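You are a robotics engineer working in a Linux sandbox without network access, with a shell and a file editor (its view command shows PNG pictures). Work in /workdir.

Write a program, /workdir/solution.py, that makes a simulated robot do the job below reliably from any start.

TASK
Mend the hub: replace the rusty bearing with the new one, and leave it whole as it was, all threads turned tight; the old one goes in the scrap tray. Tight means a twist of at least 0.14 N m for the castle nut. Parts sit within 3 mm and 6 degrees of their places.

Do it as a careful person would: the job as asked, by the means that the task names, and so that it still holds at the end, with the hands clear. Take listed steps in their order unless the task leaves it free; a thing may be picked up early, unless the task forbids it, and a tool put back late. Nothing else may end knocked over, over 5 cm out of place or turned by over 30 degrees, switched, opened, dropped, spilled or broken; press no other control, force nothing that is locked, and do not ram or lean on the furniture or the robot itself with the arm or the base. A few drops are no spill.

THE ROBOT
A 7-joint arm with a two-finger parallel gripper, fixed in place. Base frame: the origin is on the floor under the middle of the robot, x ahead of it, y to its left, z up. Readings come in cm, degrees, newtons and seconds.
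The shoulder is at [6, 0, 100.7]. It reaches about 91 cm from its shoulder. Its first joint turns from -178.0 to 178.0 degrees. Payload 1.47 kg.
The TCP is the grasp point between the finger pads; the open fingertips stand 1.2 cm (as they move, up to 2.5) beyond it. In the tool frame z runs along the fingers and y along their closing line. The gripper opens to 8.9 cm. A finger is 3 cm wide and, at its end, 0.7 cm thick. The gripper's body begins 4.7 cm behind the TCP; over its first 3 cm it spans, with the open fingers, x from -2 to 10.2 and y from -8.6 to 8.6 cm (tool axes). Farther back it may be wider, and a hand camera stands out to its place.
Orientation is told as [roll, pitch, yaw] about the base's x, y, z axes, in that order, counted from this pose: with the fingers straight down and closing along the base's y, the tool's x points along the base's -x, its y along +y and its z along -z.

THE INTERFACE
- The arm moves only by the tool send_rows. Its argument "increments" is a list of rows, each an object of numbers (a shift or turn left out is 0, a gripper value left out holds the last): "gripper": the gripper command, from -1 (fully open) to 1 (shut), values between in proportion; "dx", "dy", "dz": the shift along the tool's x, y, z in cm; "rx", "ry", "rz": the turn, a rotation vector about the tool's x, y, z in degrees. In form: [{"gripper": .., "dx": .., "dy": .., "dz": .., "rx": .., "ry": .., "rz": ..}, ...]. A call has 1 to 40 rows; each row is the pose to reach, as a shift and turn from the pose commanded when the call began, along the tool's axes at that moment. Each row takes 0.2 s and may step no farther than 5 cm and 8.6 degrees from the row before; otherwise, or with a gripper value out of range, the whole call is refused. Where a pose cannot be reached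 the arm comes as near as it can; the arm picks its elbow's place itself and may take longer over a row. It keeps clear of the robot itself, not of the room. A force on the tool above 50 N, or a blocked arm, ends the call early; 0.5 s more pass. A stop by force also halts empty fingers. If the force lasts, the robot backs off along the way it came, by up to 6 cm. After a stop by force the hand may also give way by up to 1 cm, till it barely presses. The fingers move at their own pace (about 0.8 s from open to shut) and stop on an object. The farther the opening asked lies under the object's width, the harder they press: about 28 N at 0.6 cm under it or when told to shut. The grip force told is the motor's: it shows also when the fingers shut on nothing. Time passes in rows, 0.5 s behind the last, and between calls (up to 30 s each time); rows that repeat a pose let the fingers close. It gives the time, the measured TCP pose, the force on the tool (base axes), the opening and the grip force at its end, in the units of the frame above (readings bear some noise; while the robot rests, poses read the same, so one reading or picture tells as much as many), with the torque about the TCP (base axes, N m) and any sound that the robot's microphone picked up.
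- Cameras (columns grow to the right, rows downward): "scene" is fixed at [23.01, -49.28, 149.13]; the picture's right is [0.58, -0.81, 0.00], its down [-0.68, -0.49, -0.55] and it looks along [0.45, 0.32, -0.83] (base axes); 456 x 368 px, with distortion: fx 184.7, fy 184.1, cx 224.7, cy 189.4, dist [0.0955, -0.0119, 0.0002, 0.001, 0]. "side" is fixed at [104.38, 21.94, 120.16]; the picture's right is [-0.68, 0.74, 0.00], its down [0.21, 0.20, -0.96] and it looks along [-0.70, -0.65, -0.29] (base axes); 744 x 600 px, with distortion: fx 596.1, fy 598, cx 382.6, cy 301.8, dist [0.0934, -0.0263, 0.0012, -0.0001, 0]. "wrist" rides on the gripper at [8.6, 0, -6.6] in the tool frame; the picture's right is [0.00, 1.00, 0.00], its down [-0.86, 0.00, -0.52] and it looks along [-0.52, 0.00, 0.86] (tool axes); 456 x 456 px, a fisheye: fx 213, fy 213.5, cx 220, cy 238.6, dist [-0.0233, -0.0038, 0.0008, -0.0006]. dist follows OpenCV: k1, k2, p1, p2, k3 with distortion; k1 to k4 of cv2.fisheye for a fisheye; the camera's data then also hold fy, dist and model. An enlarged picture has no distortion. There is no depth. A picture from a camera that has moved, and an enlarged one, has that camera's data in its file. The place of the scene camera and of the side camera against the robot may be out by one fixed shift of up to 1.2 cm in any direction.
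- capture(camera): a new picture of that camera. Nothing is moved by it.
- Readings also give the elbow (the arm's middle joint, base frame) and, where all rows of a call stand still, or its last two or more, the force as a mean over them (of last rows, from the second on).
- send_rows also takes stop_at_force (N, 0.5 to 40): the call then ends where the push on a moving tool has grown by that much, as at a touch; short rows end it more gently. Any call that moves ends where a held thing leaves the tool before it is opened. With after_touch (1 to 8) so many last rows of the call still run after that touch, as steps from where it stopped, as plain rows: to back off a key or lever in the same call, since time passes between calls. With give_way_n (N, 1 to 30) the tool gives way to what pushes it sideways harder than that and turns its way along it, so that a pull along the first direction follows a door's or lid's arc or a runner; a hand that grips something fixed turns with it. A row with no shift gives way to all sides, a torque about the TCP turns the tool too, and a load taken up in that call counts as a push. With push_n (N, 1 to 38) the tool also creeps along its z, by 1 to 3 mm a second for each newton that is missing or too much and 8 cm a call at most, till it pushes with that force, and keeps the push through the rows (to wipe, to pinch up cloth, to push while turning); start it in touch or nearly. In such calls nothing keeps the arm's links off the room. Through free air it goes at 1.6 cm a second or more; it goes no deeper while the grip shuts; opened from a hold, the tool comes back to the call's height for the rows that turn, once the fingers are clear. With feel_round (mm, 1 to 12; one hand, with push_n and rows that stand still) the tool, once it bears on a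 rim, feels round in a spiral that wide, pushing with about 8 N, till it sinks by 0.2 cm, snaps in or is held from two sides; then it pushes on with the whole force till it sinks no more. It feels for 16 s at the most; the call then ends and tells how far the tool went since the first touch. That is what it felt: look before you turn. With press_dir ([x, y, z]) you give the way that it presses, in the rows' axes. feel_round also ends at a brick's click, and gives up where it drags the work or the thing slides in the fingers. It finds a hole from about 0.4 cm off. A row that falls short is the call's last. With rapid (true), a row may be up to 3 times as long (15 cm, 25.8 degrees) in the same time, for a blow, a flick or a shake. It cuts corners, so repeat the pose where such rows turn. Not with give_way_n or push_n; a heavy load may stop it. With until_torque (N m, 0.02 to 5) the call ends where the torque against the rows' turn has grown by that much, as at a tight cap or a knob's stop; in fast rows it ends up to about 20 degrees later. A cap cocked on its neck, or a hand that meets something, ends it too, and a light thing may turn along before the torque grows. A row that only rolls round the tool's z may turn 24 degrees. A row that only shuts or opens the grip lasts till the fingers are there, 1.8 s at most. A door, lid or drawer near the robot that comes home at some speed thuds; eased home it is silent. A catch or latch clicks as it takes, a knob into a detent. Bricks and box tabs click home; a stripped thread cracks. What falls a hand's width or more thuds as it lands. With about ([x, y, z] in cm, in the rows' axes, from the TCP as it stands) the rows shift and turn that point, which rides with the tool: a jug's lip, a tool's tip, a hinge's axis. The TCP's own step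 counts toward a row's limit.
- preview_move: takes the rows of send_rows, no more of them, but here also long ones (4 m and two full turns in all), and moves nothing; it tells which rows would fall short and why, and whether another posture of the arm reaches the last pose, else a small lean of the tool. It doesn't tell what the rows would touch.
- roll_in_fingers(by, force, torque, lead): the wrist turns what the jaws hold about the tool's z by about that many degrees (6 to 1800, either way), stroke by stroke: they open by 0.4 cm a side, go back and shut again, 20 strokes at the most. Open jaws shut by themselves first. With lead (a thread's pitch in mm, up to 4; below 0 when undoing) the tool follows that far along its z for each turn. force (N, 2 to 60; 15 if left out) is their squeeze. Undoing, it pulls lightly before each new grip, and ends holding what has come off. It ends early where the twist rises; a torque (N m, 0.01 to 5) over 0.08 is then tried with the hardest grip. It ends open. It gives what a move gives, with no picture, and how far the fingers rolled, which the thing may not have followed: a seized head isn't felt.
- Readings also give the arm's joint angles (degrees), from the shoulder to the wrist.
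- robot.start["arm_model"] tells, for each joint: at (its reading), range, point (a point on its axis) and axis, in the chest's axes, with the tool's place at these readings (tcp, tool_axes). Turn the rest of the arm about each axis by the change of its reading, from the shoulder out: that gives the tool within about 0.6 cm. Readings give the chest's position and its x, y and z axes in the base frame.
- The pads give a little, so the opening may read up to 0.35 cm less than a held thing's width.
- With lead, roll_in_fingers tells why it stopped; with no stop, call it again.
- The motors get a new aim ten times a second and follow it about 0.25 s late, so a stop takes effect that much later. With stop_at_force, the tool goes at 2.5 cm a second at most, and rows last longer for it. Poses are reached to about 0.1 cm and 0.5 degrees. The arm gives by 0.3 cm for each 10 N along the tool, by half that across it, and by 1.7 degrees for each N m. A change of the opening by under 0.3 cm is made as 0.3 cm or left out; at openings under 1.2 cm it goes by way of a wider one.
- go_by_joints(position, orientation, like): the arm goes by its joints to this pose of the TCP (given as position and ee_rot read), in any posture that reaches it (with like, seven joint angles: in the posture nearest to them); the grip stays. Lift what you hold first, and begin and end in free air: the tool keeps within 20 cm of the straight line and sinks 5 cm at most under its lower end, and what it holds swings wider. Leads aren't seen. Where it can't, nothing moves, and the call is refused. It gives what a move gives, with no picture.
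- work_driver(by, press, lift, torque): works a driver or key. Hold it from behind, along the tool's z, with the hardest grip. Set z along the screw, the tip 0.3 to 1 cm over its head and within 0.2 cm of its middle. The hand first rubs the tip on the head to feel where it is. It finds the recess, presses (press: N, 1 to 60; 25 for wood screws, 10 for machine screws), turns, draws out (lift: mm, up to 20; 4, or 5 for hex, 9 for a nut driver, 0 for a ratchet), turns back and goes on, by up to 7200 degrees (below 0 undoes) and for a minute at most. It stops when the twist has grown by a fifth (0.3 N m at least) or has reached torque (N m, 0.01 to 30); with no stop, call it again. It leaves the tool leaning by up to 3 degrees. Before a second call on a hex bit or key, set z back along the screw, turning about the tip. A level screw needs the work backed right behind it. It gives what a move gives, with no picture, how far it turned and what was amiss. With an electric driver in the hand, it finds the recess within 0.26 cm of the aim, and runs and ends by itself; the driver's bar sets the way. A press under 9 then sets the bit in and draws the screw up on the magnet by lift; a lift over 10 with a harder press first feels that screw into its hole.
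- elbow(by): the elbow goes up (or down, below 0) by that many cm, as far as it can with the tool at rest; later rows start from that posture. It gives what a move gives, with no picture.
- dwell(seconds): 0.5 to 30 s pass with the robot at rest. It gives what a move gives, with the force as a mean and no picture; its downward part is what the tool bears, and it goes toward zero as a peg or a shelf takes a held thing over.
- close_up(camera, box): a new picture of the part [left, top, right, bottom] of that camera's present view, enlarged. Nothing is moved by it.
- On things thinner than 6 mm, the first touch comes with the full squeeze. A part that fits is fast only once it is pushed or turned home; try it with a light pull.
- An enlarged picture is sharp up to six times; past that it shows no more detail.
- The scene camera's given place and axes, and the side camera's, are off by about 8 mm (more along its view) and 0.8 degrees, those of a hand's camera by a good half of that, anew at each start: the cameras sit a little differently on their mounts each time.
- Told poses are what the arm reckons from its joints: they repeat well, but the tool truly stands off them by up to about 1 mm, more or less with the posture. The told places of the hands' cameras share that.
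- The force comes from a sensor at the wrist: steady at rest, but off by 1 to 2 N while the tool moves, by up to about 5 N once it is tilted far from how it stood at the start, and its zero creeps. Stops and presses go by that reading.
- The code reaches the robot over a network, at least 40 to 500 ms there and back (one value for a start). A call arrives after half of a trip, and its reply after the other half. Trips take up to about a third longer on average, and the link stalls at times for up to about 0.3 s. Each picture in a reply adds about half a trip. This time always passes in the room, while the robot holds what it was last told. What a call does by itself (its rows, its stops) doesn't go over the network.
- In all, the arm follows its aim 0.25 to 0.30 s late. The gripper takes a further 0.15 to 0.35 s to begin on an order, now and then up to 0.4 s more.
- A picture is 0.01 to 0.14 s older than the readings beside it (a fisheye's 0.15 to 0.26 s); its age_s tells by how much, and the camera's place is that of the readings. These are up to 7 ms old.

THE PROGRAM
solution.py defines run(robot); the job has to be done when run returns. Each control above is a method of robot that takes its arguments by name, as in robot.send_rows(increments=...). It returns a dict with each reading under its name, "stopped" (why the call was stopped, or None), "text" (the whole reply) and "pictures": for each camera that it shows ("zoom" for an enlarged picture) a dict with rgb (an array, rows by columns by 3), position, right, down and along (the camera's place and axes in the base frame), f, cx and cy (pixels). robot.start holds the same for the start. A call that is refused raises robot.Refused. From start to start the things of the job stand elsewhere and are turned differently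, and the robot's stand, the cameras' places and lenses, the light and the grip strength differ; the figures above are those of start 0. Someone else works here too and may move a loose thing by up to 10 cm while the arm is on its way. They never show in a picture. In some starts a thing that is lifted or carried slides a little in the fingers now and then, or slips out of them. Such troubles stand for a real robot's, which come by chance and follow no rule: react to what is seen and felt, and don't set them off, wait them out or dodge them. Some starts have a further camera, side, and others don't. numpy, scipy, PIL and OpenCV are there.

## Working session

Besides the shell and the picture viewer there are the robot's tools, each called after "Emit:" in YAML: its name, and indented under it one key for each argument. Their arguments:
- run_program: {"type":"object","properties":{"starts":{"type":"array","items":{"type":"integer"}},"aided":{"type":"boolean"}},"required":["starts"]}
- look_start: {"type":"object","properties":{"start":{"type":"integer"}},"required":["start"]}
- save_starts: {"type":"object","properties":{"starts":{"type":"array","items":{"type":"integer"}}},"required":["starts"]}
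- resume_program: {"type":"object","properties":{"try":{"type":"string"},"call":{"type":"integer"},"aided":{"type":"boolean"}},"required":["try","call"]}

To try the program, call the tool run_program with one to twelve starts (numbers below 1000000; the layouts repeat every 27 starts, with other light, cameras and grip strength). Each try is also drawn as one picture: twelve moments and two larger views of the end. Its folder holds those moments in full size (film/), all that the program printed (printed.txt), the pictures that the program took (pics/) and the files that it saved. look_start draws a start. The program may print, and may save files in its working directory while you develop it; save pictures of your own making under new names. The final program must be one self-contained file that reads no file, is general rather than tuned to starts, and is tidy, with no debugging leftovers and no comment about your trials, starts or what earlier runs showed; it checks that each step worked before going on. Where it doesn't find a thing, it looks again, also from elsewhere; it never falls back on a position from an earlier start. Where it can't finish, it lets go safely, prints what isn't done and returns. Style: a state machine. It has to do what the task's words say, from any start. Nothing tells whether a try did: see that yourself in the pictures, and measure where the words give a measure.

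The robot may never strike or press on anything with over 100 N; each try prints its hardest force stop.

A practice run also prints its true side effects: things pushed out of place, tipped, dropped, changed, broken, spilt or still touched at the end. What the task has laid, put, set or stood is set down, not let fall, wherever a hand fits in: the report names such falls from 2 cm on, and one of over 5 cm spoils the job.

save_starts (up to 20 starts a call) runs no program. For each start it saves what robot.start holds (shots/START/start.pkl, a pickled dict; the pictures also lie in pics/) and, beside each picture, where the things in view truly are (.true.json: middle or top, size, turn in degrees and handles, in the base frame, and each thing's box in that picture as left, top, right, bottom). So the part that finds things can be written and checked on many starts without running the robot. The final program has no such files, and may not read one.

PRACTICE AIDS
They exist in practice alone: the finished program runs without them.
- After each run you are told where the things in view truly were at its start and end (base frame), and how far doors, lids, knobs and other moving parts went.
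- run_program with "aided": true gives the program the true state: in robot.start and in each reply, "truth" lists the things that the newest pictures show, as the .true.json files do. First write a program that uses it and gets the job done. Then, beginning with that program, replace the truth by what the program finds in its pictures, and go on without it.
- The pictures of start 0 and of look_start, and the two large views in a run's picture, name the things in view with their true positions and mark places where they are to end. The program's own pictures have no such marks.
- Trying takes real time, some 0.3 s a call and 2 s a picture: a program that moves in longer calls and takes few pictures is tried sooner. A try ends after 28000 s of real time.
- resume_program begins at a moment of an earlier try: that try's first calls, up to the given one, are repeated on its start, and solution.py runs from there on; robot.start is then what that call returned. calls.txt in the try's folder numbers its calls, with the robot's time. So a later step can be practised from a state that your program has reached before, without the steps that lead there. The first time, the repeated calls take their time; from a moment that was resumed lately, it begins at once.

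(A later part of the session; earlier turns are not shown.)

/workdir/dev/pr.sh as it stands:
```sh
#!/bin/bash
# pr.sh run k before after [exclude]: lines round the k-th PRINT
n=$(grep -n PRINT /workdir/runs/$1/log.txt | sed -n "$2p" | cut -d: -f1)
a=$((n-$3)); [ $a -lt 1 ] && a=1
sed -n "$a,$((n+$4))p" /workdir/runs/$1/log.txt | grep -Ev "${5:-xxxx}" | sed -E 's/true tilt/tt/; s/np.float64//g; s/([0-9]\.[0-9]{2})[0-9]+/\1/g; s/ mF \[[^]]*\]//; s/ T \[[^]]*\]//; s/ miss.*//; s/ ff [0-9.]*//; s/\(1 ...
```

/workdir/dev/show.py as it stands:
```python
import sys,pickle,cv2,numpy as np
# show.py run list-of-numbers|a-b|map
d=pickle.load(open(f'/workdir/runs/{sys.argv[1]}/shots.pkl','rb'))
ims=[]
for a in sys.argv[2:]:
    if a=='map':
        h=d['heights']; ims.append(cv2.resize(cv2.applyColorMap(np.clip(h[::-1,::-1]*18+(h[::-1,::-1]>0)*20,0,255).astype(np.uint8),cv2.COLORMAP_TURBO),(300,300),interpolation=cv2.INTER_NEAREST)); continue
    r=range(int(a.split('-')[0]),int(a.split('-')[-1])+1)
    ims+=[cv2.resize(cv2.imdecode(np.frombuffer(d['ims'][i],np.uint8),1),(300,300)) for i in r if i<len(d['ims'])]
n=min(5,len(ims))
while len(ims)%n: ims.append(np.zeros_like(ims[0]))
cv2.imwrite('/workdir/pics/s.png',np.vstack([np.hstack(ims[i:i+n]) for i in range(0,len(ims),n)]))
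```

```bash
cd /workdir; dev/pr.sh 033_start20 1 95 3 'moved.*xxxx' | cut -c1-150
```

```text
 send 13 t: 555.5 p [58.76,2.24,91.82] r [-0.1,0.2,-179.8] F [-0.5,0.7,0.0] w 5.97 
 > see_tray [1] t 556.9
 < see_tray False
 send 17 t: 562.2 p [57.12,4.24,91.81] r [0.1,0.2,-99.9] F [-0.5,0.3,0.3] w 5.97 
 > see_tray [1] t 563.6
 < see_tray True
 tray [60.94 2.46 73.83] 101.30 {'name': 'scrap', 'top': [60.9, 2.3, 74.4], 'size': [12.4, 10.4], 'yaw': 101.0}
STATE seat_new_bearing t 563.6
 > see_axis 52.0 t 563.6
 send 20 t: 569.4 p [56.25,20.01,91.78] r [-0.1,51.9,179.7] F [-0.1,0.3,0.2] w 5.97 
 fit see_axis spindle s 0.43 [62.76 20.09 73.83] moved [0.01 0. 0. ] tilt 0 yaw 0 #48
 foot [62.76 20.09 73.83] heading 0.01 mount [ 0.11 -0.19 -0.68 -0.27 -0.04 -0.06]
 > pick new bearing 52.0 t 570.9
 > straddle new bearing 52.0 t 570.9
 > choose_way new bearing 52.0 t 570.9
 < choose_way Way(heading=(30.01), tilt=52.0, spare=1.6)
 send 10 t: 576.6 p [46.72,-2.67,91.84] r [0.2,52.1,-149.9] F [-0.3,0.4,0.2] w 5.97 
 send 18 7 t: 581.1 p [46.76,-2.69,83.44] r [0.1,52.1,-149.9] F [-0.6,0.2,0.2] w 5.97 
 fit fit_turned brg s 0.65 [47.52 -1.78 73.7 ] moved [-0.01 0.43 0. ] tilt 1 yaw 3 err [-0.07 0.52 -0.3 ] tt 0 yaw 4.0 #49
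 > choose_way new bearing 52.0 t 582.6
 < choose_way Way(heading=(30.01), tilt=52.0, spare=1.6)
 send 2 t: 585.1 p [46.74,-2.27,83.47] r [0.1,52.1,-149.9] F [-0.2,0.4,0.3] w 5.97 
 send 4 t: 586.8 p [46.84,-2.25,83.45] r [0.1,52.1,-149.9] F [-0.2,0.2,0.4] w 5.97 
 send 4 t: 588.5 p [46.8,-2.16,83.45] r [0.1,52.1,-149.9] F [-0.2,0.2,0.1] w 5.97 
 send 13 4 t: 592.0 p [46.82,-2.09,77.41] r [-0.1,51.7,-150.0] F [-0.2,0.3,0.4] w 5.97 
 send 8 3 t: 594.6 p [46.83,-2.13,76.52] r [-0.2,51.7,-150.0] F [0.0,-0.6,1.9] w 5.97 
 send 4 t: 596.3 p [46.79,-2.14,76.51] r [-0.3,52.3,-150.6] F [0.1,-0.3,3.3] w 5.97 
 send 4 t: 598.0 p [46.82,-2.14,76.51] r [-0.1,51.9,-150.0] F [-0.6,0.4,4.9] w 5.97 
 send 4 t: 599.7 p [46.83,-2.14,76.51] r [-0.1,51.9,-150.0] F [-0.6,0.4,4.9] w 5.97 
 send 3 t: 602.3 p [46.71,-2.01,76.67] r [-0.2,52.5,-149.9] F [-1.8,1.5,8.5] w 4.47 
 > lift t 602.3
 send 6 t: 604.5 p [46.83,-2.25,81.52] r [0.3,51.8,-149.6] F [-0.6,0.2,-0.9] w 4.47 
 fit check_grasp brg s 0.39 [47.52 -1.9 79.01] moved [ 0.02 -0.03 0.3 ] tilt 1 yaw 3 err [-0.17 0.51 0.11] tt 0 yaw 5.0 #50
 fit check_grasp brg s 0.67 [47.6 -1.85 78.81] moved [ 0.08 0.05 -0.2 ] tilt 0 yaw 3 err [-0.1 0.55 -0.09] tt 0 yaw 5.0 #50
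 fit check_grasp brg s 0.66 [47.6 -1.85 78.81] moved [0.1 0.02 0.1 ] tilt 0 yaw 3 err [-0.1 0.55 -0.09] tt 0 yaw 5.0 #50
 > mount [62.76 20.09 73.83] 3.4 t 606.0
 > descend [62.76 20.09 77.23] 0.01 [5] (49.0, 58.0) t 606.0
 send 29 t: 613.7 p [61.79,20.13,90.69] r [0.5,52.0,-179.6] F [-0.2,0.1,-0.6] w 4.47 
 send 7 3.0 t: 616.1 p [61.86,20.17,89.9] r [0.4,52.0,-179.6] F [-0.4,0.2,-0.8] w 4.47 
 fit check_grasp brg s 0.62 [62.74 20.13 87.18] moved [-0. 0.01 -0.02] tilt 0 yaw -27 err [-0.26 0.54 -0.32] tt 0 yaw -25.0 #51
 fit check_grasp brg s 0.63 [62.72 20.13 87.2 ] moved [-0.01 0. 0.02] tilt 0 yaw -27 err [-0.28 0.54 -0.3 ] tt 0 yaw -25.0 #51
 fit check_grasp brg s 0.63 [62.72 20.13 87.19] moved [-0.01 0. -0. ] tilt 0 yaw -27 err [-0.28 0.53 -0.31] tt 0 yaw -25.0 #51
 send 2 t: 619.5 p [61.87,20.17,89.91] r [0.4,52.0,-179.6] F [-0.3,0.0,-0.8] w 4.47 
 send 4 t: 621.2 p [61.88,20.04,90.1] r [0.4,52.0,-179.6] F [-0.4,0.4,-0.7] w 4.47 
 send 4 t: 622.9 p [61.87,20.15,90.18] r [-0.4,51.9,179.8] F [-0.2,0.5,-0.5] w 4.47 
 send 5 4.0 t: 624.8 p [61.8,20.12,88.41] r [-0.4,51.8,179.8] F [-0.1,0.4,-0.8] w 4.47 
 send 10 3.0 t: 627.7 p [61.87,20.15,87.2] r [-0.4,51.8,179.8] F [-0.3,0.1,-0.7] w 4.47 
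 fit check_grasp brg s 0.60 [62.74 20.15 84.46] moved [-0. 0.01 -0.01] tilt 0 yaw -27 err [-0.26 0.55 -0.24] tt 0 yaw -25.0 #52
 fit check_grasp brg s 0.61 [62.73 20.15 84.47] moved [-0.01 -0. 0.01] tilt 0 yaw -27 err [-0.27 0.54 -0.23] tt 0 yaw -25.0 #52
 fit check_grasp brg s 0.61 [62.73 20.15 84.48] moved [-0.01 0.01 0. ] tilt 0 yaw -27 err [-0.27 0.54 -0.22] tt 0 yaw -25.0 #52
 send 2 t: 631.0 p [61.87,20.15,87.22] r [-0.4,51.9,179.8] F [-0.4,0.3,-0.6] w 4.47 
 send 4 t: 632.8 p [61.87,20.15,87.22] r [-0.4,51.9,179.8] F [-0.6,0.4,-0.7] w 4.47 
 send 4 t: 634.5 p [61.92,20.07,87.13] r [0.4,52.0,179.9] F [-0.2,0.3,-0.7] w 4.47 
 send 4 t: 636.2 p [61.84,20.03,87.13] r [0.1,52.4,-179.8] F [-0.1,0.2,-0.6] w 4.47 
 send 4 4.0 t: 637.9 p [61.84,20.16,85.74] r [-0.1,52.2,-179.8] F [0.0,2.4,-0.1] w 4.47 
 send 10 3.0 t: 640.9 p [61.85,20.16,84.69] r [0.1,52.1,-179.7] F [-0.3,1.2,-0.8] w 4.47 stopped in row 10: TOUCH 
 fit check_grasp brg s 0.55 [62.73 20.16 81.94] moved [-0. 0.01 -0.01] tilt 0 yaw -27 err [-0.27 0.46 -0.26] tt 0 yaw -25.0 #53
 fit check_grasp brg s 0.55 [62.73 20.15 81.93] moved [ 0. -0. -0.01] tilt 0 yaw -27 err [-0.26 0.46 -0.27] tt 0 yaw -25.0 #53
 fit check_grasp brg s 0.55 [62.72 20.16 81.94] moved [-0.01 0.01 -0.02] tilt 1 yaw -27 err [-0.27 0.46 -0.26] tt 0 yaw -25.0 #53
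 < descend 4.65
 > lift t 642.5
 send 6 t: 645.4 p [61.84,20.17,91.03] r [0.1,52.2,-179.7] F [-0.5,0.1,-0.8] w 4.47 
 fit check_grasp brg s 0.61 [62.73 20.13 88.27] moved [ 0. -0.04 -0.02] tilt 0 yaw -27 err [-0.18 0.53 -0.23] tt 0 yaw -25.0 #54
 fit check_grasp brg s 0.62 [62.7 20.13 88.29] moved [-0.02 0. 0.02] tilt 0 yaw -27 err [-0.19 0.53 -0.21] tt 0 yaw -25.0 #54
 fit check_grasp brg s 0.62 [62.71 20.13 88.29] moved [-0.02 -0.04 0. ] tilt 0 yaw -27 err [-0.19 0.53 -0.21] tt 0 yaw -25.0 #54
 > descend [62.76 20.09 77.23] 0.01 [5] (49.0, 58.0) t 646.8
 send 3 t: 648.9 p [61.84,20.17,91.01] r [0.1,52.2,-179.7] F [-0.3,0.2,-1.1] w 4.47 
 send 7 3.0 t: 651.2 p [61.93,20.07,90.17] r [0.1,52.2,-179.7] F [-0.5,-0.1,-0.7] w 4.47 
 fit check_grasp brg s 0.57 [62.82 20.06 87.44] moved [-0. 0.04 0.03] tilt 0 yaw -27 err [-0.19 0.46 -0.26] tt 0 yaw -25.0 #55
 fit check_grasp brg s 0.62 [62.79 20.06 87.46] moved [-0.03 -0. 0.02] tilt 0 yaw -27 err [-0.21 0.46 -0.24] tt 0 yaw -25.0 #55
 fit check_grasp brg s 0.62 [62.78 20.07 87.48] moved [-0.03 0.04 0.07] tilt 0 yaw -27 err [-0.21 0.47 -0.22] tt 0 yaw -25.0 #55
 send 2 t: 654.6 p [61.93,20.07,90.18] r [0.1,52.2,-179.7] F [-0.3,0.0,-0.6] w 4.47 
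 send 5 4.0 t: 656.5 p [61.86,20.01,88.3] r [0.1,52.1,-179.7] F [-0.3,0.4,-0.7] w 4.47 
 send 10 3.0 t: 659.4 p [61.92,20.05,87.12] r [0.1,52.2,-179.7] F [-0.6,0.2,-0.6] w 4.47 
 fit check_grasp brg s 0.61 [62.78 20. 84.47] moved [ 0. -0.04 0.06] tilt 0 yaw -27 err [-0.22 0.5 -0.23] tt 0 yaw -25.0 #56
 fit check_grasp brg s 0.61 [62.8 19.99 84.44] moved [ 0.02 -0.01 -0.04] tilt 0 yaw -27 err [-0.21 0.5 -0.26] tt 0 yaw -25.0 #56
 fit check_grasp brg s 0.61 [62.8 20. 84.44] moved [ 0.02 -0.05 0.03] tilt 0 yaw -27 err [-0.21 0.5 -0.26] tt 0 yaw -25.0 #56
 send 2 t: 662.7 p [61.9,20.13,87.11] r [0.1,52.2,-179.7] F [-0.4,0.2,-0.6] w 4.47 
 send 4 4.0 t: 664.4 p [61.91,20.18,85.68] r [0.0,52.1,-179.8] F [-0.5,0.3,-0.9] w 4.47 
 send 10 3.0 t: 667.4 p [61.9,20.17,84.49] r [0.0,52.1,-179.8] F [-0.7,0.6,-0.6] w 4.47 
 fit check_grasp brg s 0.55 [62.75 20.14 81.78] moved [-0. 0.02 -0.06] tilt 0 yaw -27 err [-0.25 0.44 -0.22] tt 0 yaw -25.0 #57
 fit check_grasp brg s 0.55 [62.75 20.14 81.79] moved [0. 0. 0.01] tilt 0 yaw -27 err [-0.25 0.44 -0.21] tt 0 yaw -25.0 #57
 fit check_grasp brg s 0.55 [62.75 20.14 81.79] moved [ 0. 0.02 -0.05] tilt 0 yaw -27 err [-0.25 0.44 -0.21] tt 0 yaw -25.0 #57
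 send 2 t: 670.7 p [61.87,20.14,84.56] r [0.0,52.1,-179.7] F [-0.9,2.2,-0.9] w 4.47 
 send 3 4.0 t: 672.2 p [61.86,20.14,83.79] r [-0.4,52.2,-180.0] F [-1.0,2.8,0.8] w 4.47 
 send 10 3.0 t: 675.1 p [61.85,20.34,82.74] r [-0.6,52.2,179.9] F [-0.9,1.6,-1.0] w 4.47 stopped in row 10: TOUCH 
 fit check_grasp brg s 0.43 [62.71 20.35 80.07] moved [-0. 0.01 0.04] tilt 0 yaw -27 err [-0.29 0.54 -0.23] tt 1 yaw -25.0 #58
 fit check_grasp brg s 0.45 [62.68 20.34 80.1 ] moved [-0.03 -0. 0.03] tilt 2 yaw -27 err [-0.29 0.54 -0.2 ] tt 1 yaw -25.0 #58
 fit check_grasp brg s 0.43 [62.63 20.35 80.13] moved [-0.08 0.01 0.1 ] tilt 4 yaw -27 err [-0.31 0.54 -0.17] tt 1 yaw -25.0 #58
 < descend 2.81
 > lift t 676.6
 send 8 t: 679.7 p [61.78,20.35,91.06] r [-0.5,52.3,-179.9] F [-0.3,0.4,-0.6] w 4.47 
 fit check_grasp brg s 0.59 [62.61 20.35 88.35] moved [ 0. -0. -0.07] tilt 2 yaw -27 err [-0.26 0.55 -0.25] tt 1 yaw -25.0 #59
 fit check_grasp brg s 0.62 [62.66 20.35 88.3 ] moved [ 0.05 0. -0.05] tilt 0 yaw -27 err [-0.23 0.55 -0.3 ] tt 1 yaw -25.0 #59
 fit check_grasp brg s 0.62 [62.66 20.35 88.3 ] moved [ 0.05 0. -0.12] tilt 1 yaw -27 err [-0.23 0.55 -0.3 ] tt 1 yaw -25.0 #59
PRINT Trouble with seating the new bearing: the new bearing does not go down on the spindle
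STATE recover the new bearing does not go down on the spindle t 681.2
 > let_go t 681.2
 > lift t 681.2
```

```bash
cd /workdir; dev/pr.sh 033_start13 1 8 45 '^  send.*xx|preview' | cut -c1-150; echo ------; dev/pr.sh 033_start16 1 6 40 'preview' | cut -c1-150
```

```text
 send 4 t: 826.3 p [49.24,-16.47,86.12] r [-0.1,-0.1,135.2] F [1.0,-0.1,-0.1] w 7.04 
 send 4 t: 828.1 p [49.15,-16.48,86.02] r [0.2,0.4,135.2] F [1.0,0.1,0.2] w 7.04 
 send 4 t: 829.8 p [49.24,-16.47,86.09] r [-0.1,-0.1,134.7] F [0.8,-0.1,-0.1] w 7.04 
 send 13 4 t: 833.4 p [49.14,-16.43,80.1] r [0.0,-0.1,134.7] F [0.9,0.1,0.1] w 7.04 
 send 8 3 t: 836.0 p [49.17,-16.45,79.12] r [0.0,-0.1,134.7] F [0.8,0.0,-0.2] w 7.04 
 send 3 t: 838.1 p [49.18,-16.49,79.15] r [0.0,-0.1,134.7] F [0.2,-1.2,-0.1] w 5.48 
 > lift t 838.1
 send 5 t: 839.9 p [49.22,-16.46,84.16] r [-0.1,0.0,134.8] F [0.6,0.0,-0.4] w 4.64 stopped in row 5: the held thing left the tool; the commanded pose 
PRINT Trouble with putting the hub back: the part slipped out of the fingers
STATE recover the part slipped out of the fingers t 839.9
 > let_go t 839.9
 send 3 t: 841.8 p [49.23,-16.47,84.19] r [-0.1,0.0,134.7] F [0.8,0.0,-0.4] w 5.83 
 send 8 t: 844.4 p [49.23,-16.47,91.96] r [-0.1,0.0,134.7] F [0.9,-0.1,-0.6] w 5.83 
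 > go_home t 844.4
 send 2 t: 845.8 p [49.23,-16.47,91.94] r [-0.1,-0.1,134.7] F [0.8,0.1,-0.6] w 5.83 
 send 8 t: 848.3 p [40.99,-19.63,107.94] r [-0.1,0.0,134.7] F [1.1,0.1,0.0] w 5.83 
 go_b 0 t: 849.8 p [41.03,-19.62,107.88] r [-0.1,19.9,135.0] F [1.4,-0.1,0.3] w 5.83 
STATE put_hub_on t 849.8
 > search hub t 849.8
 > examine hub [ 49.14 -16.37 73.9 ] t 849.8
 send 8 t: 852.8 p [50.56,-17.82,91.91] r [0.2,0.2,134.9] F [0.6,0.0,-0.1] w 5.83 
 send 17 t: 859.7 p [50.78,-15.29,91.94] r [0.1,-0.1,-145.1] F [0.9,0.2,0.0] w 5.83 
 fit best hub s 0.50 [ 49.19 -16.44 74.06] moved [ 0.05 -0.07 0.16] tilt 0 yaw 45 err [-0.01 0.06 0.11] tt 0 yaw -135.0 #71
 fit best hub s 0.20 [ 50.72 -16.43 74.28] moved [ 0.46 -0.06 -0.72] tilt 20 yaw -133 err [0.41 0.07 0.13] tt 0 yaw -135.0 #71
 fit best hub s 0.12 [ 46.2 -18.57 75.9 ] moved [-1.46 -0.72 -0.86] tilt 40 yaw 41 err [-1.42 -0.7 1.19] tt 0 yaw -135.0 #71
 fit best hub s 0.12 [ 52.58 -12.68 80.36] moved [ 1.1 1.73 -0.09] tilt 110 yaw 37 err [0.95 1.97 2.05] tt 0 yaw -135.0 #71
 fit best hub s 0.17 [ 52.54 -19.06 79.33] moved [ 1.09 -1.85 -0.73] tilt 131 yaw -18 err [ 1. -1.82 -0. ] tt 0 yaw -135.0 #71
 fit best hub s 0.15 [ 49.43 -15.29 80.11] moved [ 0.29 -0.29 -0.75] tilt 155 yaw 90 err [ 0.24 -0.17 -0.04] tt 0 yaw -135.0 #71
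 fit best hub s 0.20 [ 49.72 -16.49 79.57] moved [ 0.58 -0.12 -0.83] tilt 180 yaw -164 err [ 0.52 0.01 -0.88] tt 0 yaw -135.0 #71
 fit examine hub s 0.50 [ 49.2 -16.45 74.06] moved [ 0.01 -0.01 -0.01] tilt 0 yaw 45 err [-0.01 0.06 0.11] tt 0 yaw -135.0 #71
 fit examine hub s 0.21 [ 50.68 -16.48 74.22] moved [-0.04 -0.05 -0.06] tilt 20 yaw -133 err [0.38 0.05 0.08] tt 0 yaw -135.0 #71
 fit examine hub s 0.13 [ 46.08 -18.63 76.03] moved [-0.12 -0.06 0.13] tilt 42 yaw 39 err [-1.44 -0.74 1.25] tt 0 yaw -135.0 #71
 fit examine hub s 0.12 [ 52.5 -12.68 80.3 ] moved [-0.08 -0. -0.06] tilt 110 yaw 28 err [0.91 1.93 1.97] tt 0 yaw -135.0 #71
 fit examine hub s 0.18 [ 52.6 -18.93 79.23] moved [ 0.06 0.13 -0.1 ] tilt 130 yaw -16 err [ 1. -1.74 -0.05] tt 0 yaw -135.0 #71
 fit examine hub s 0.18 [ 49.6 -15.96 79.32] moved [ 0.17 -0.67 -0.78] tilt 165 yaw 82 err [ 0.24 -0.31 -1.01] tt 0 yaw -135.0 #71
 fit examine hub s 0.31 [ 49.44 -16.46 79.01] moved [-0.28 0.03 -0.56] tilt 174 yaw -169 err [ 0.6 -0.01 -1.42] tt 0 yaw -135.0 #71
 fit examine hub s 0.50 [ 49.2 -16.45 74.06] moved [0.01 0. 0. ] tilt 0 yaw 45 err [-0.01 0.06 0.11] tt 0 yaw -135.0 #71
 fit examine hub s 0.21 [ 50.68 -16.47 74.22] moved [ 0. 0.01 -0. ] tilt 20 yaw -133 err [0.38 0.06 0.07] tt 0 yaw -135.0 #71
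 fit examine hub s 0.13 [ 46.08 -18.63 76.03] moved [-0. -0. -0.] tilt 42 yaw 39 err [-1.45 -0.74 1.25] tt 0 yaw -135.0 #71
 fit examine hub s 0.12 [ 52.49 -12.68 80.3 ] moved [-0.01 -0. -0. ] tilt 110 yaw 28 err [0.9 1.92 1.97] tt 0 yaw -135.0 #71
 fit examine hub s 0.18 [ 52.6 -18.93 79.23] moved [ 0. 0. -0.] tilt 130 yaw -16 err [ 1. -1.74 -0.05] tt 0 yaw -135.0 #71
 fit examine hub s 0.21 [ 49.59 -16.21 79.09] moved [-0.01 -0.25 -0.24] tilt 167 yaw 85 err [-0.14 -0.24 -1.28] tt 0 yaw -135.0 #71
 fit examine hub s 0.32 [ 49.41 -16.46 78.89] moved [-0.03 -0. -0.12] tilt 174 yaw -169 err [ 0.55 0. -1.54] tt 0 yaw -135.0 #71
 fit best hub s 0.50 [ 49.2 -16.45 74.06] moved [0.01 0. 0. ] tilt 0 yaw 45 err [-0.01 0.06 0.11] tt 0 yaw -135.0 #71
 < examine True
 > see_axis 0.0 t 861.2
 send 17 t: 873.7 p [52.58,-31.31,91.94] r [0.1,0.1,134.8] F [1.0,0.0,-0.2] w 5.83 
 fit see_axis spindle s 0.38 [ 58.66 -37.34 73.9 ] moved [-0.02 -0.02 0. ] tilt 0 yaw 0 #73
 foot [ 58.66 -37.34 73.9 ] heading -45.05 mount [ 0.04 0.1 0.24 -0.13 0.46 -0.38]
 > pick hub 0.0 t 875.2
 > straddle hub 0.0 t 875.2
 > choose_way hub 0.0 t 875.2
 < choose_way Way(heading=(315.07), tilt=0.0, spare=1.6)
 send 7 t: 878.9 p [49.21,-16.46,91.92] r [0.1,0.1,134.9] F [0.9,0.3,-0.3] w 7.04 
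------
 fit check_grasp hub s 0.48 [ 62.35 -40.97 88.34] moved [-0.05 0.05 0.02] tilt 1 yaw -45 err [ 0.17 -0. -0.11] tt 1 yaw -135.0 #36
 fit check_grasp hub s 0.47 [ 62.35 -40.99 88.33] moved [-0. 0.08 -0.06] tilt 0 yaw -45 err [ 0.16 -0.01 -0.12] tt 1 yaw -135.0 #36
 > choose_place [14] (0, 0.0) t 422.4
 < choose_place (array([ 52.9 , -19.97, 74.02]), -44.82)
 > descend [ 52.9 -19.97 74.02] -44.82 [1] t 422.4
 send 25 t: 428.9 p [53.15,-20.33,84.34] r [-0.1,0.1,134.9] F [0.3,-1.4,1.9] w 4.65 stopped in row 25: the held thing left the tool; the commanded pos
PRINT Trouble with lifting the hub off: the part slipped out of the fingers
STATE recover the part slipped out of the fingers t 428.9
 > let_go t 428.9
 send 3 t: 430.7 p [53.14,-20.31,84.34] r [0.0,0.1,134.9] F [0.6,-0.7,-0.6] w 5.84 
 send 8 t: 433.0 p [53.14,-20.3,92.01] r [0.0,0.1,134.9] F [0.6,-0.3,-0.7] w 5.84 
 > go_home t 433.0
 send 2 t: 434.2 p [53.13,-20.29,91.98] r [0.0,0.1,134.9] F [0.5,0.0,-0.6] w 5.84 
 send 8 t: 436.5 p [44.6,-23.33,108.02] r [0.0,0.1,134.9] F [0.6,-0.4,-0.6] w 5.84 
 go_b 0 t: 437.9 p [44.64,-23.32,108.01] r [-0.1,20.0,135.0] F [0.8,-0.1,-1.1] w 5.84 
STATE take_hub_off t 437.9
 > pick hub 0.0 t 437.9
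 > straddle hub 0.0 t 437.9
 > search hub t 437.9
 > examine hub [ 53.4 -20.47 74.02] t 437.9
 send 8 t: 440.5 p [54.84,-21.88,91.95] r [0.0,-0.2,135.2] F [0.4,-0.6,-0.4] w 5.84 
 send 17 t: 446.5 p [55.04,-19.3,92.02] r [0.0,-0.2,-144.9] F [0.7,-0.6,-0.6] w 5.84 
 fit best hub s 0.28 [ 53.4 -23.19 74. ] moved [-0.01 -2.73 -0.02] tilt 0 yaw 65 err [0.2 0.01 0.05] tt 0 yaw -135.0 #37
 fit best hub s 0.14 [ 54.88 -22.24 75.28] moved [ 0.36 -1.77 0.17] tilt 20 yaw -127 err [0.57 0.85 1.13] tt 0 yaw -135.0 #37
 fit best hub s 0.10 [ 56.5 -22.14 76.35] moved [ 1. -1.67 -0.52] tilt 40 yaw -174 err [1.22 0.84 1.64] tt 0 yaw -135.0 #37
 fit best hub s 0.14 [ 56.23 -18.71 80.18] moved [ 0.49 -0.21 -0.39] tilt 110 yaw 42 err [0.78 2.43 1.86] tt 0 yaw -135.0 #37
 fit best hub s 0.15 [ 55.96 -22.28 79.77] moved [ 0.25 -2.65 -0.4 ] tilt 131 yaw 25 err [ 0.53 -0.1 0.44] tt 0 yaw -135.0 #37
 fit best hub s 0.14 [ 54.61 -22.78 80.72] moved [-0.17 -2.31 -0.25] tilt 155 yaw -44 err [0.04 0.34 0.57] tt 0 yaw -135.0 #37
 fit best hub s 0.10 [ 54.17 -21.65 79.84] moved [ 0.77 -1.18 -0.68] tilt 180 yaw -150 err [ 0.97 1.55 -0.61] tt 0 yaw -135.0 #37
 fit examine hub s 0.28 [ 53.39 -23.2 73.95] moved [-0.01 -0.01 -0.05] tilt 0 yaw 66 err [ 0.19 -0. -0. ] tt 0 yaw -135.0 #37
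 fit examine hub s 0.17 [ 55.15 -22.67 74.93] moved [ 0.28 -0.43 -0.35] tilt 19 yaw -136 err [0.89 0.35 0.79] tt 0 yaw -135.0 #37
 fit examine hub s 0.10 [ 56.5 -22.14 76.35] moved [-0. 0. -0.] tilt 40 yaw -174 err [1.22 0.84 1.63] tt 0 yaw -135.0 #37
 fit examine hub s 0.14 [ 56.04 -18.77 80.08] moved [-0.19 -0.06 -0.1 ] tilt 109 yaw 23 err [0.7 2.23 1.81] tt 0 yaw -135.0 #37
 fit examine hub s 0.14 [ 55.76 -22.53 79.2 ] moved [-0.2 -0.25 -0.57] tilt 139 yaw 28 err [ 0.43 0.38 -0.44] tt 0 yaw -135.0 #37
 fit examine hub s 0.15 [ 55.09 -22.97 80.01] moved [ 0.49 -0.19 -0.71] tilt 148 yaw -51 err [0.16 0.17 0.06] tt 0 yaw -135.0 #37
 fit examine hub s 0.15 [ 53.83 -22.55 79.55] moved [-0.33 -0.9 -0.28] tilt 167 yaw -147 err [ 0.75 -0.07 -0.81] tt 0 yaw -135.0 #37
 fit examine hub s 0.28 [ 53.38 -23.2 73.95] moved [-0. -0. -0.] tilt 0 yaw 66 err [ 0.18 -0. -0. ] tt 0 yaw -135.0 #37
 fit examine hub s 0.17 [ 55.18 -22.68 74.97] moved [ 0.03 -0.01 0.04] tilt 19 yaw -136 err [0.91 0.35 0.83] tt 0 yaw -135.0 #37
 fit examine hub s 0.10 [ 56.5 -22.14 76.34] moved [ 0. 0. -0.] tilt 40 yaw -174 err [1.22 0.84 1.63] tt 0 yaw -135.0 #37
 fit examine hub s 0.14 [ 56.03 -18.76 80.07] moved [-0.01 0. -0.01] tilt 109 yaw 23 err [0.7 2.23 1.81] tt 0 yaw -135.0 #37
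 fit examine hub s 0.14 [ 55.76 -22.53 79.2 ] moved [ 0. 0. -0.] tilt 139 yaw 28 err [ 0.43 0.38 -0.44] tt 0 yaw -135.0 #37
 fit examine hub s 0.16 [ 55.18 -22.81 79.93] moved [ 0.09 0.16 -0.08] tilt 146 yaw -51 err [0.18 0.09 0.04] tt 0 yaw -135.0 #37
 fit examine hub s 0.19 [ 53.78 -22.83 79.62] moved [-0.05 -0.28 0.06] tilt 172 yaw -144 err [ 0.88 0.01 -0.8 ] tt 0 yaw -135.0 #37
 fit best hub s 0.28 [ 53.38 -23.2 73.95] moved [-0. -0. -0.] tilt 0 yaw 66 err [ 0.18 -0. -0. ] tt 0 yaw -135.0 #37
 < examine True
 > choose_way hub 0.0 t 447.9
 < choose_way Way(heading=(335.53), tilt=0.0, spare=1.6)
```

Emit:
run_program:
  starts: [21,23,24,25,34,14,26]
  aided: true

```text
start 21: the program ran to its end; ended at 813 s after 406 calls; force stops 0; side effects: none; picture: runs/034_start21/film.png
truly, at the start (base frame, cm): new bearing middle [49.0, 3.4, 74.8], turned -53.0 degrees; flanged hub body middle [63.0, 15.0, 80.6], turned -90.0 degrees; dust cap middle [63.0, 15.0, 85.5], turned -90.0 degrees; scrap top [60.7, -10.2, 74.4], turned -4.0 degrees; scrap tray middle [60.7, -10.2, 75.5], turned -4.0 degrees
truly, at the end (base frame, cm): new bearing middle [49.0, 3.4, 74.8], turned -53.0 degrees; flanged hub body middle [62.1, 30.5, 77.2], turned -90.0 degrees; outer bearing middle [62.2, 30.5, 80.6], turned -91.0 degrees; spindle washer middle [62.3, 30.4, 81.6], turned -92.0 degrees; toothed lock washer middle [62.3, 30.4, 81.9], turned -91.0 degrees; castle nut middle [63.2, 1.1, 74.8], turned 90.0 degrees; dust cap middle [47.1, 21.6, 76.2], turned -91.0 degrees; rusty bearing middle [60.9, -10.2, 75.2], turned -1.0 degrees; scrap top [60.7, -10.2, 74.4], turned -4.0 degrees; finned cylinder middle [37.0, 5.0, 77.3], turned 0.0 degrees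; copper head gasket middle [41.0, 39.0, 74.1], turned -80.0 degrees
Trouble with seating the new bearing: the new bearing does not stay where it is seen
Trouble with seating the new bearing: the new bearing does not stay where it is seen
Trouble with seating the new bearing: the new bearing does not stay where it is seen
Trouble with seating the new bearing: the new bearing does not stay where it is seen
Trouble with seating the new bearing: the new bearing does not stay where it is seen
Not done: seating the new bearing; putting the hub back; putting the outer bearing and the washers back; putting the castle nut back; tightening the castle nut; pressing the dust cap on

start 23: the program ran to its end; ended at 1056 s after 525 calls; force stops 0; side effects: none; picture: runs/034_start23/film.png
truly, at the start (base frame, cm): new bearing middle [49.9, -30.4, 74.8], turned 164.0 degrees; flanged hub body middle [58.7, -37.5, 80.6], turned -135.0 degrees; dust cap middle [58.7, -37.5, 85.5], turned -135.0 degrees; scrap top [47.4, -55.3, 74.4], turned 145.0 degrees
truly, at the end (base frame, cm): new bearing middle [58.7, -37.5, 78.2], turned -135.0 degrees; flanged hub body middle [58.7, -37.5, 80.6], turned -135.0 degrees; dust cap middle [58.7, -37.5, 85.5], turned -134.0 degrees; rusty bearing middle [46.4, -56.6, 75.2], turned -83.0 degrees; scrap top [47.1, -55.6, 74.4], turned 144.0 degrees; finned cylinder middle [33.2, -26.2, 77.3], turned -45.0 degrees; copper head gasket middle [60.1, -4.9, 74.1], turned -125.0 degrees
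Trouble with laying the rusty bearing in the scrap tray: the part slipped out of the fingers
The hub is mended.

start 24: the program ran to its end; ended at 1485 s after 729 calls; force stops 0; side effects: none; picture: runs/034_start24/film.png
truly, at the start (base frame, cm): new bearing middle [51.1, -48.3, 74.8], turned -43.0 degrees; flanged hub body middle [58.7, -37.5, 80.6], turned -135.0 degrees; dust cap middle [58.7, -37.5, 85.5], turned -135.0 degrees; scrap top [35.2, -53.3, 74.4], turned -156.0 degrees; finned cylinder middle [33.2, -26.2, 77.3], turned -45.0 degrees
truly, at the end (base frame, cm): new bearing middle [58.7, -37.5, 78.2], turned -42.0 degrees; flanged hub body middle [58.6, -37.4, 80.6], turned -135.0 degrees; dust cap middle [58.6, -37.4, 85.5], turned -135.0 degrees; rusty bearing middle [35.3, -53.2, 75.2], turned -135.0 degrees; scrap top [35.2, -53.3, 74.4], turned -156.0 degrees; finned cylinder middle [33.2, -26.2, 77.3], turned -45.0 degrees; copper head gasket middle [60.1, -4.9, 74.1], turned -125.0 degrees
Trouble with putting the outer bearing and the washers back: the outer bearing was not found
Trouble with putting the outer bearing and the washers back: the outer bearing was not found
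Trouble with putting the outer bearing and the washers back: something is in the way
The hub is mended.

start 25: the program ran to its end; ended at 1121 s after 527 calls; force stops 0; side effects: none; picture: runs/034_start25/film.png
truly, at the start (base frame, cm): new bearing middle [53.8, -17.4, 74.8], turned -36.0 degrees; flanged hub body middle [65.8, -30.4, 80.6], turned -135.0 degrees; dust cap middle [65.8, -30.4, 85.5], turned -135.0 degrees; scrap top [50.1, -45.8, 74.4], turned -165.0 degrees
truly, at the end (base frame, cm): new bearing middle [65.8, -30.4, 78.2], turned 8.0 degrees; flanged hub body middle [65.8, -30.4, 80.6], turned -135.0 degrees; dust cap middle [65.8, -30.4, 85.5], turned -135.0 degrees; rusty bearing middle [50.2, -45.8, 75.2], turned -165.0 degrees; scrap top [50.1, -45.8, 74.4], turned -165.0 degrees; finned cylinder middle [40.3, -19.1, 77.3], turned -45.0 degrees; copper head gasket middle [67.2, 2.2, 74.1], turned -125.0 degrees
Trouble with putting the castle nut back: the fingers did not close on the castle nut
The hub is mended.

start 34: the program ran to its end; ended at 1060 s after 528 calls; force stops 0; side effects: none; picture: runs/034_start34/film.png
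truly, at the start (base frame, cm): new bearing middle [37.9, -49.6, 74.8], turned 101.0 degrees; flanged hub body middle [65.8, -30.4, 80.6], turned -135.0 degrees; dust cap middle [65.8, -30.4, 85.5], turned -135.0 degrees; scrap top [55.1, -49.4, 74.4], turned -135.0 degrees; finned cylinder middle [40.3, -19.1, 77.3], turned -45.0 degrees; copper head gasket middle [67.2, 2.2, 74.1], turned -125.0 degrees
truly, at the end (base frame, cm): new bearing middle [65.8, -30.4, 78.2], turned 99.0 degrees; flanged hub body middle [65.8, -30.5, 80.6], turned -136.0 degrees; dust cap middle [65.8, -30.5, 85.5], turned -135.0 degrees; rusty bearing middle [55.2, -49.3, 75.2], turned -106.0 degrees; scrap top [55.1, -49.4, 74.4], turned -135.0 degrees; finned cylinder middle [40.3, -19.1, 77.3], turned -45.0 degrees; copper head gasket middle [67.2, 2.2, 74.1], turned -125.0 degrees
The hub is mended.

start 14: the program ran to its end; ended at 966 s after 474 calls; force stops 0; side effects: none; picture: runs/034_start14/film.png
truly, at the start (base frame, cm): new bearing middle [56.6, -21.2, 74.8], turned 90.0 degrees; flanged hub body middle [69.3, -26.9, 80.6], turned -135.0 degrees; dust cap middle [69.3, -26.9, 85.5], turned -135.0 degrees; scrap top [47.7, -42.9, 74.4], turned -140.0 degrees; finned cylinder middle [43.8, -15.6, 77.3], turned -45.0 degrees; scrap tray middle [47.7, -42.9, 75.5], turned -140.0 degrees
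truly, at the end (base frame, cm): new bearing middle [69.3, -26.8, 78.2], turned 180.0 degrees; flanged hub body middle [69.3, -26.7, 80.6], turned -135.0 degrees; outer bearing middle [69.3, -26.8, 84.0], turned -135.0 degrees; spindle washer middle [69.2, -26.9, 85.0], turned -135.0 degrees; toothed lock washer middle [69.2, -26.9, 85.3], turned -135.0 degrees; castle nut middle [48.9, -28.5, 74.8], turned 45.0 degrees; dust cap middle [62.8, -6.4, 76.2], turned -134.0 degrees; rusty bearing middle [47.8, -43.0, 75.2], turned -134.0 degrees; scrap top [47.7, -42.9, 74.4], turned -140.0 degrees; finned cylinder middle [43.8, -15.6, 77.3], turned -45.0 degrees; copper head gasket middle [70.7, 5.7, 74.1], turned -125.0 degrees
Trouble with putting the outer bearing and the washers back: the fingers did not close on the toothed washer
Trouble with putting the outer bearing and the washers back: the fingers did not close on the toothed washer
Trouble with putting the outer bearing and the washers back: the fingers did not close on the toothed washer
Trouble with putting the outer bearing and the washers back: the fingers did not close on the toothed washer
Trouble with putting the outer bearing and the washers back: the fingers did not close on the toothed washer
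Not done: putting the outer bearing and the washers back; putting the castle nut back; tightening the castle nut; pressing the dust cap on

start 26: the program ran to its end; ended at 986 s after 488 calls; force stops 0; side effects: none; picture: runs/034_start26/film.png
truly, at the start (base frame, cm): new bearing middle [67.7, 5.7, 74.8], turned 29.0 degrees; flanged hub body middle [68.0, 25.0, 80.6], turned -90.0 degrees; dust cap middle [68.0, 25.0, 85.5], turned -90.0 degrees; scrap top [59.3, -7.2, 74.4], turned -93.0 degrees; finned cylinder middle [42.0, 15.0, 77.3], turned 0.0 degrees; scrap tray middle [59.3, -7.2, 75.5], turned -93.0 degrees
truly, at the end (base frame, cm): new bearing middle [68.1, 25.0, 78.2], turned 42.0 degrees; flanged hub body middle [68.1, 25.0, 80.6], turned -91.0 degrees; dust cap middle [68.1, 25.0, 85.5], turned -91.0 degrees; rusty bearing middle [59.3, -7.0, 75.2], turned -90.0 degrees; scrap top [59.3, -7.2, 74.4], turned -93.0 degrees; finned cylinder middle [42.0, 15.0, 77.3], turned 0.0 degrees; copper head gasket middle [46.0, 49.0, 74.1], turned -80.0 degrees
The hub is mended.
```

```bash
cd /workdir; J=1 dev/pr.sh 033_start20 1 92 0 'fit check' | head -24 | cut -c1-150; J=1 dev/pr.sh 033_start20 1 0 75 '^  send|preview' | cut -c1-150;  python dev/show.py 033_start20 48-51 53
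```

```text
 send 17 t: 562.2 p [57.12,4.24,91.81] r [0.1,0.2,-99.9] w 5.97 j [-5.6,11.0,10.9,112.0,-2.3,57.1,-73.7] 
 > see_tray [1] t 563.6
 < see_tray True
 tray [60.94 2.46 73.83] 101.30 {'name': 'scrap', 'top': [60.9, 2.3, 74.4], 'size': [12.4, 10.4], 'yaw': 101.0}
STATE seat_new_bearing t 563.6
 > see_axis 52.0 t 563.6
 send 20 t: 569.4 p [56.25,20.01,91.78] r [-0.1,51.9,179.7] w 5.97 j [8.3,3.1,14.3,133.3,-108.2,19.1,123.1] 
 fit see_axis spindle s 0.43 [62.76 20.09 73.83] moved [0.01 0. 0. ] tilt 0 yaw 0 #48
 foot [62.76 20.09 73.83] heading 0.01 mount [ 0.11 -0.19 -0.68 -0.27 -0.04 -0.06]
 > pick new bearing 52.0 t 570.9
 > straddle new bearing 52.0 t 570.9
 > choose_way new bearing 52.0 t 570.9
 < choose_way Way(heading=(30.01), tilt=52.0, spare=1.6)
 send 10 t: 576.6 p [46.72,-2.67,91.84] r [0.2,52.1,-149.9] w 5.97 j [-127.1,58.5,91.1,159.7,-75.1,8.9,-2.3] 
 send 18 7 t: 581.1 p [46.76,-2.69,83.44] r [0.1,52.1,-149.9] w 5.97 j [-114.7,66.6,70.4,151.3,-116.1,8.8,22.9] 
 fit fit_turned brg s 0.65 [47.52 -1.78 73.7 ] moved [-0.01 0.43 0. ] tilt 1 yaw 3 err [-0.07 0.52 -0.3 ] tt 0 yaw 4.0 #49
 > choose_way new bearing 52.0 t 582.6
 < choose_way Way(heading=(30.01), tilt=52.0, spare=1.6)
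 send 2 t: 585.1 p [46.74,-2.27,83.47] r [0.1,52.1,-149.9] w 5.97 j [-114.7,67.5,70.7,151.6,-117.1,9.9,23.9] 
 send 4 t: 586.8 p [46.84,-2.25,83.45] r [0.1,52.1,-149.9] w 5.97 j [-114.5,67.7,70.8,151.5,-117.1,10.1,23.9] 
 send 4 t: 588.5 p [46.8,-2.16,83.45] r [0.1,52.1,-149.9] w 5.97 j [-114.5,67.8,70.8,151.6,-117.4,10.3,24.1] 
 send 13 4 t: 592.0 p [46.82,-2.09,77.41] r [-0.1,51.7,-150.0] w 5.97 j [-111.7,78.9,61.3,147.2,-129.8,14.8,24.6] 
 send 8 3 t: 594.6 p [46.83,-2.13,76.52] r [-0.2,51.7,-150.0] w 5.97 j [-111.4,80.3,59.9,146.4,-131.2,15.0,24.4] 
 send 4 t: 596.3 p [46.79,-2.14,76.51] r [-0.3,52.3,-150.6] w 5.97 j [-112.2,81.4,59.6,146.6,-132.5,15.3,24.8] 
PRINT Trouble with seating the new bearing: the new bearing does not go down on the spindle
STATE recover the new bearing does not go down on the spindle t 681.2
 > let_go t 681.2
 > lift t 681.2
 > choose_place [40] (52, 0.0) t 681.2
 < choose_place (array([50.42, -3.94, 73.83]), 0.01)
 > descend [50.42 -3.94 73.83] 0.01 [1] t 681.2
 fit check_grasp brg s 0.59 [50.48 -3.99 77.4 ] moved [ 0. -0.02 0.01] tilt 0 yaw -27 err [-0.01 0.61 -0.2 ] tt 0 yaw -25.0 #60
 fit check_grasp brg s 0.65 [50.46 -3.99 77.45] moved [-0.02 0. 0.05] tilt 0 yaw -27 err [-0.04 0.61 -0.15] tt 0 yaw -25.0 #60
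 fit check_grasp brg s 0.65 [50.46 -3.99 77.45] moved [-0.02 -0.02 0.06] tilt 0 yaw -27 err [-0.04 0.61 -0.15] tt 0 yaw -25.0 #60
 fit check_grasp brg s 0.67 [50.4 -3.87 73.94] moved [0. 0.01 0.02] tilt 0 yaw -28 err [-0.09 0.62 -0.06] tt 0 yaw -25.0 #61
 fit check_grasp brg s 0.71 [50.43 -3.88 73.89] moved [ 0.03 -0. -0.04] tilt 0 yaw -28 err [-0.07 0.62 -0.11] tt 0 yaw -25.0 #61
 fit check_grasp brg s 0.71 [50.43 -3.88 73.89] moved [ 0.03 0.01 -0.03] tilt 0 yaw -28 err [-0.07 0.62 -0.11] tt 0 yaw -25.0 #61
 < descend 0.05
 > release t 706.1
 fit fit_turned brg s 0.65 [50.41 -3.85 73.83] moved [-0.02 0.03 0. ] tilt 0 yaw -28 err [-0.09 0.65 -0.17] tt 0 yaw -25.0 #62
 > go_home t 712.3
 go_b 0 t: 722.3 p [37.72,20.05,107.83] r [0.1,20.1,-179.7] w 5.91 j [11.8,-36.4,20.8,134.7,2.2,62.3,29.7] 
 > go_home t 725.5
 go_b 0 t: 729.1 p [37.74,20.08,107.86] r [0.2,20.1,-179.7] w 7.11 j [11.8,-36.3,20.9,134.6,2.2,62.4,29.8] 
STATE seat_new_bearing t 729.1
 > see_axis 52.0 t 729.1
 fit see_axis spindle s 0.46 [62.99 19.99 73.83] moved [ 0.23 -0.1 0. ] tilt 0 yaw 0 #63
 foot [62.99 19.99 73.83] heading 0.01 mount [ 0.11 -0.19 -0.68 -0.27 -0.04 -0.06]
 > pick new bearing 52.0 t 733.5
 > straddle new bearing 52.0 t 733.5
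 > choose_way new bearing 52.0 t 733.5
 < choose_way Way(heading=(0.01), tilt=52.0, spare=1.6)
 fit fit_turned brg s 0.67 [50.46 -4.41 73.83] moved [ 0.04 -0.57 0. ] tilt 0 yaw -28 err [-0.04 0.09 -0.17] tt 0 yaw -25.0 #64
 > choose_way new bearing 52.0 t 743.5
 < choose_way Way(heading=(0.01), tilt=52.0, spare=1.6)
 > lift t 759.4
 fit check_grasp brg s 0.57 [50.39 -4.37 78.97] moved [ 0. -0.01 0.13] tilt 0 yaw -28 err [-0.11 0.03 0.07] tt 0 yaw -25.0 #65
 fit check_grasp brg s 0.65 [50.42 -4.37 78.89] moved [ 0.03 -0. -0.08] tilt 0 yaw -28 err [-0.08 0.03 -0.01] tt 0 yaw -25.0 #65
 fit check_grasp brg s 0.66 [50.42 -4.37 78.89] moved [ 0.03 -0.01 0.04] tilt 0 yaw -28 err [-0.08 0.03 -0.01] tt 0 yaw -25.0 #65
 > mount [62.99 19.99 73.83] 3.4 t 762.7
 > descend [62.99 19.99 77.23] 0.01 [5] (49.0, 58.0) t 762.7
 fit check_grasp brg s 0.58 [62.94 20.05 87.48] moved [ 0. -0.01 -0. ] tilt 0 yaw -28 err [-0.06 -0.05 -0.12] tt 0 yaw -25.0 #66
 fit check_grasp brg s 0.60 [62.93 20.05 87.49] moved [-0.01 0. 0.01] tilt 0 yaw -28 err [-0.07 -0.05 -0.11] tt 0 yaw -25.0 #66
 fit check_grasp brg s 0.59 [62.94 20.05 87.49] moved [-0. -0.01 0.01] tilt 0 yaw -28 err [-0.07 -0.05 -0.11] tt 0 yaw -25.0 #66
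 fit check_grasp brg s 0.53 [62.99 19.93 84.45] moved [-0. 0.01 0. ] tilt 1 yaw -28 err [ 0. -0.07 -0.15] tt 1 yaw -25.0 #67
 fit check_grasp brg s 0.64 [62.96 19.94 84.51] moved [-0.03 0. 0.06] tilt 0 yaw -28 err [-0.03 -0.06 -0.09] tt 1 yaw -25.0 #67
 fit check_grasp brg s 0.64 [62.96 19.94 84.51] moved [-0.03 0.02 0.06] tilt 0 yaw -28 err [-0.03 -0.06 -0.09] tt 1 yaw -25.0 #67
```

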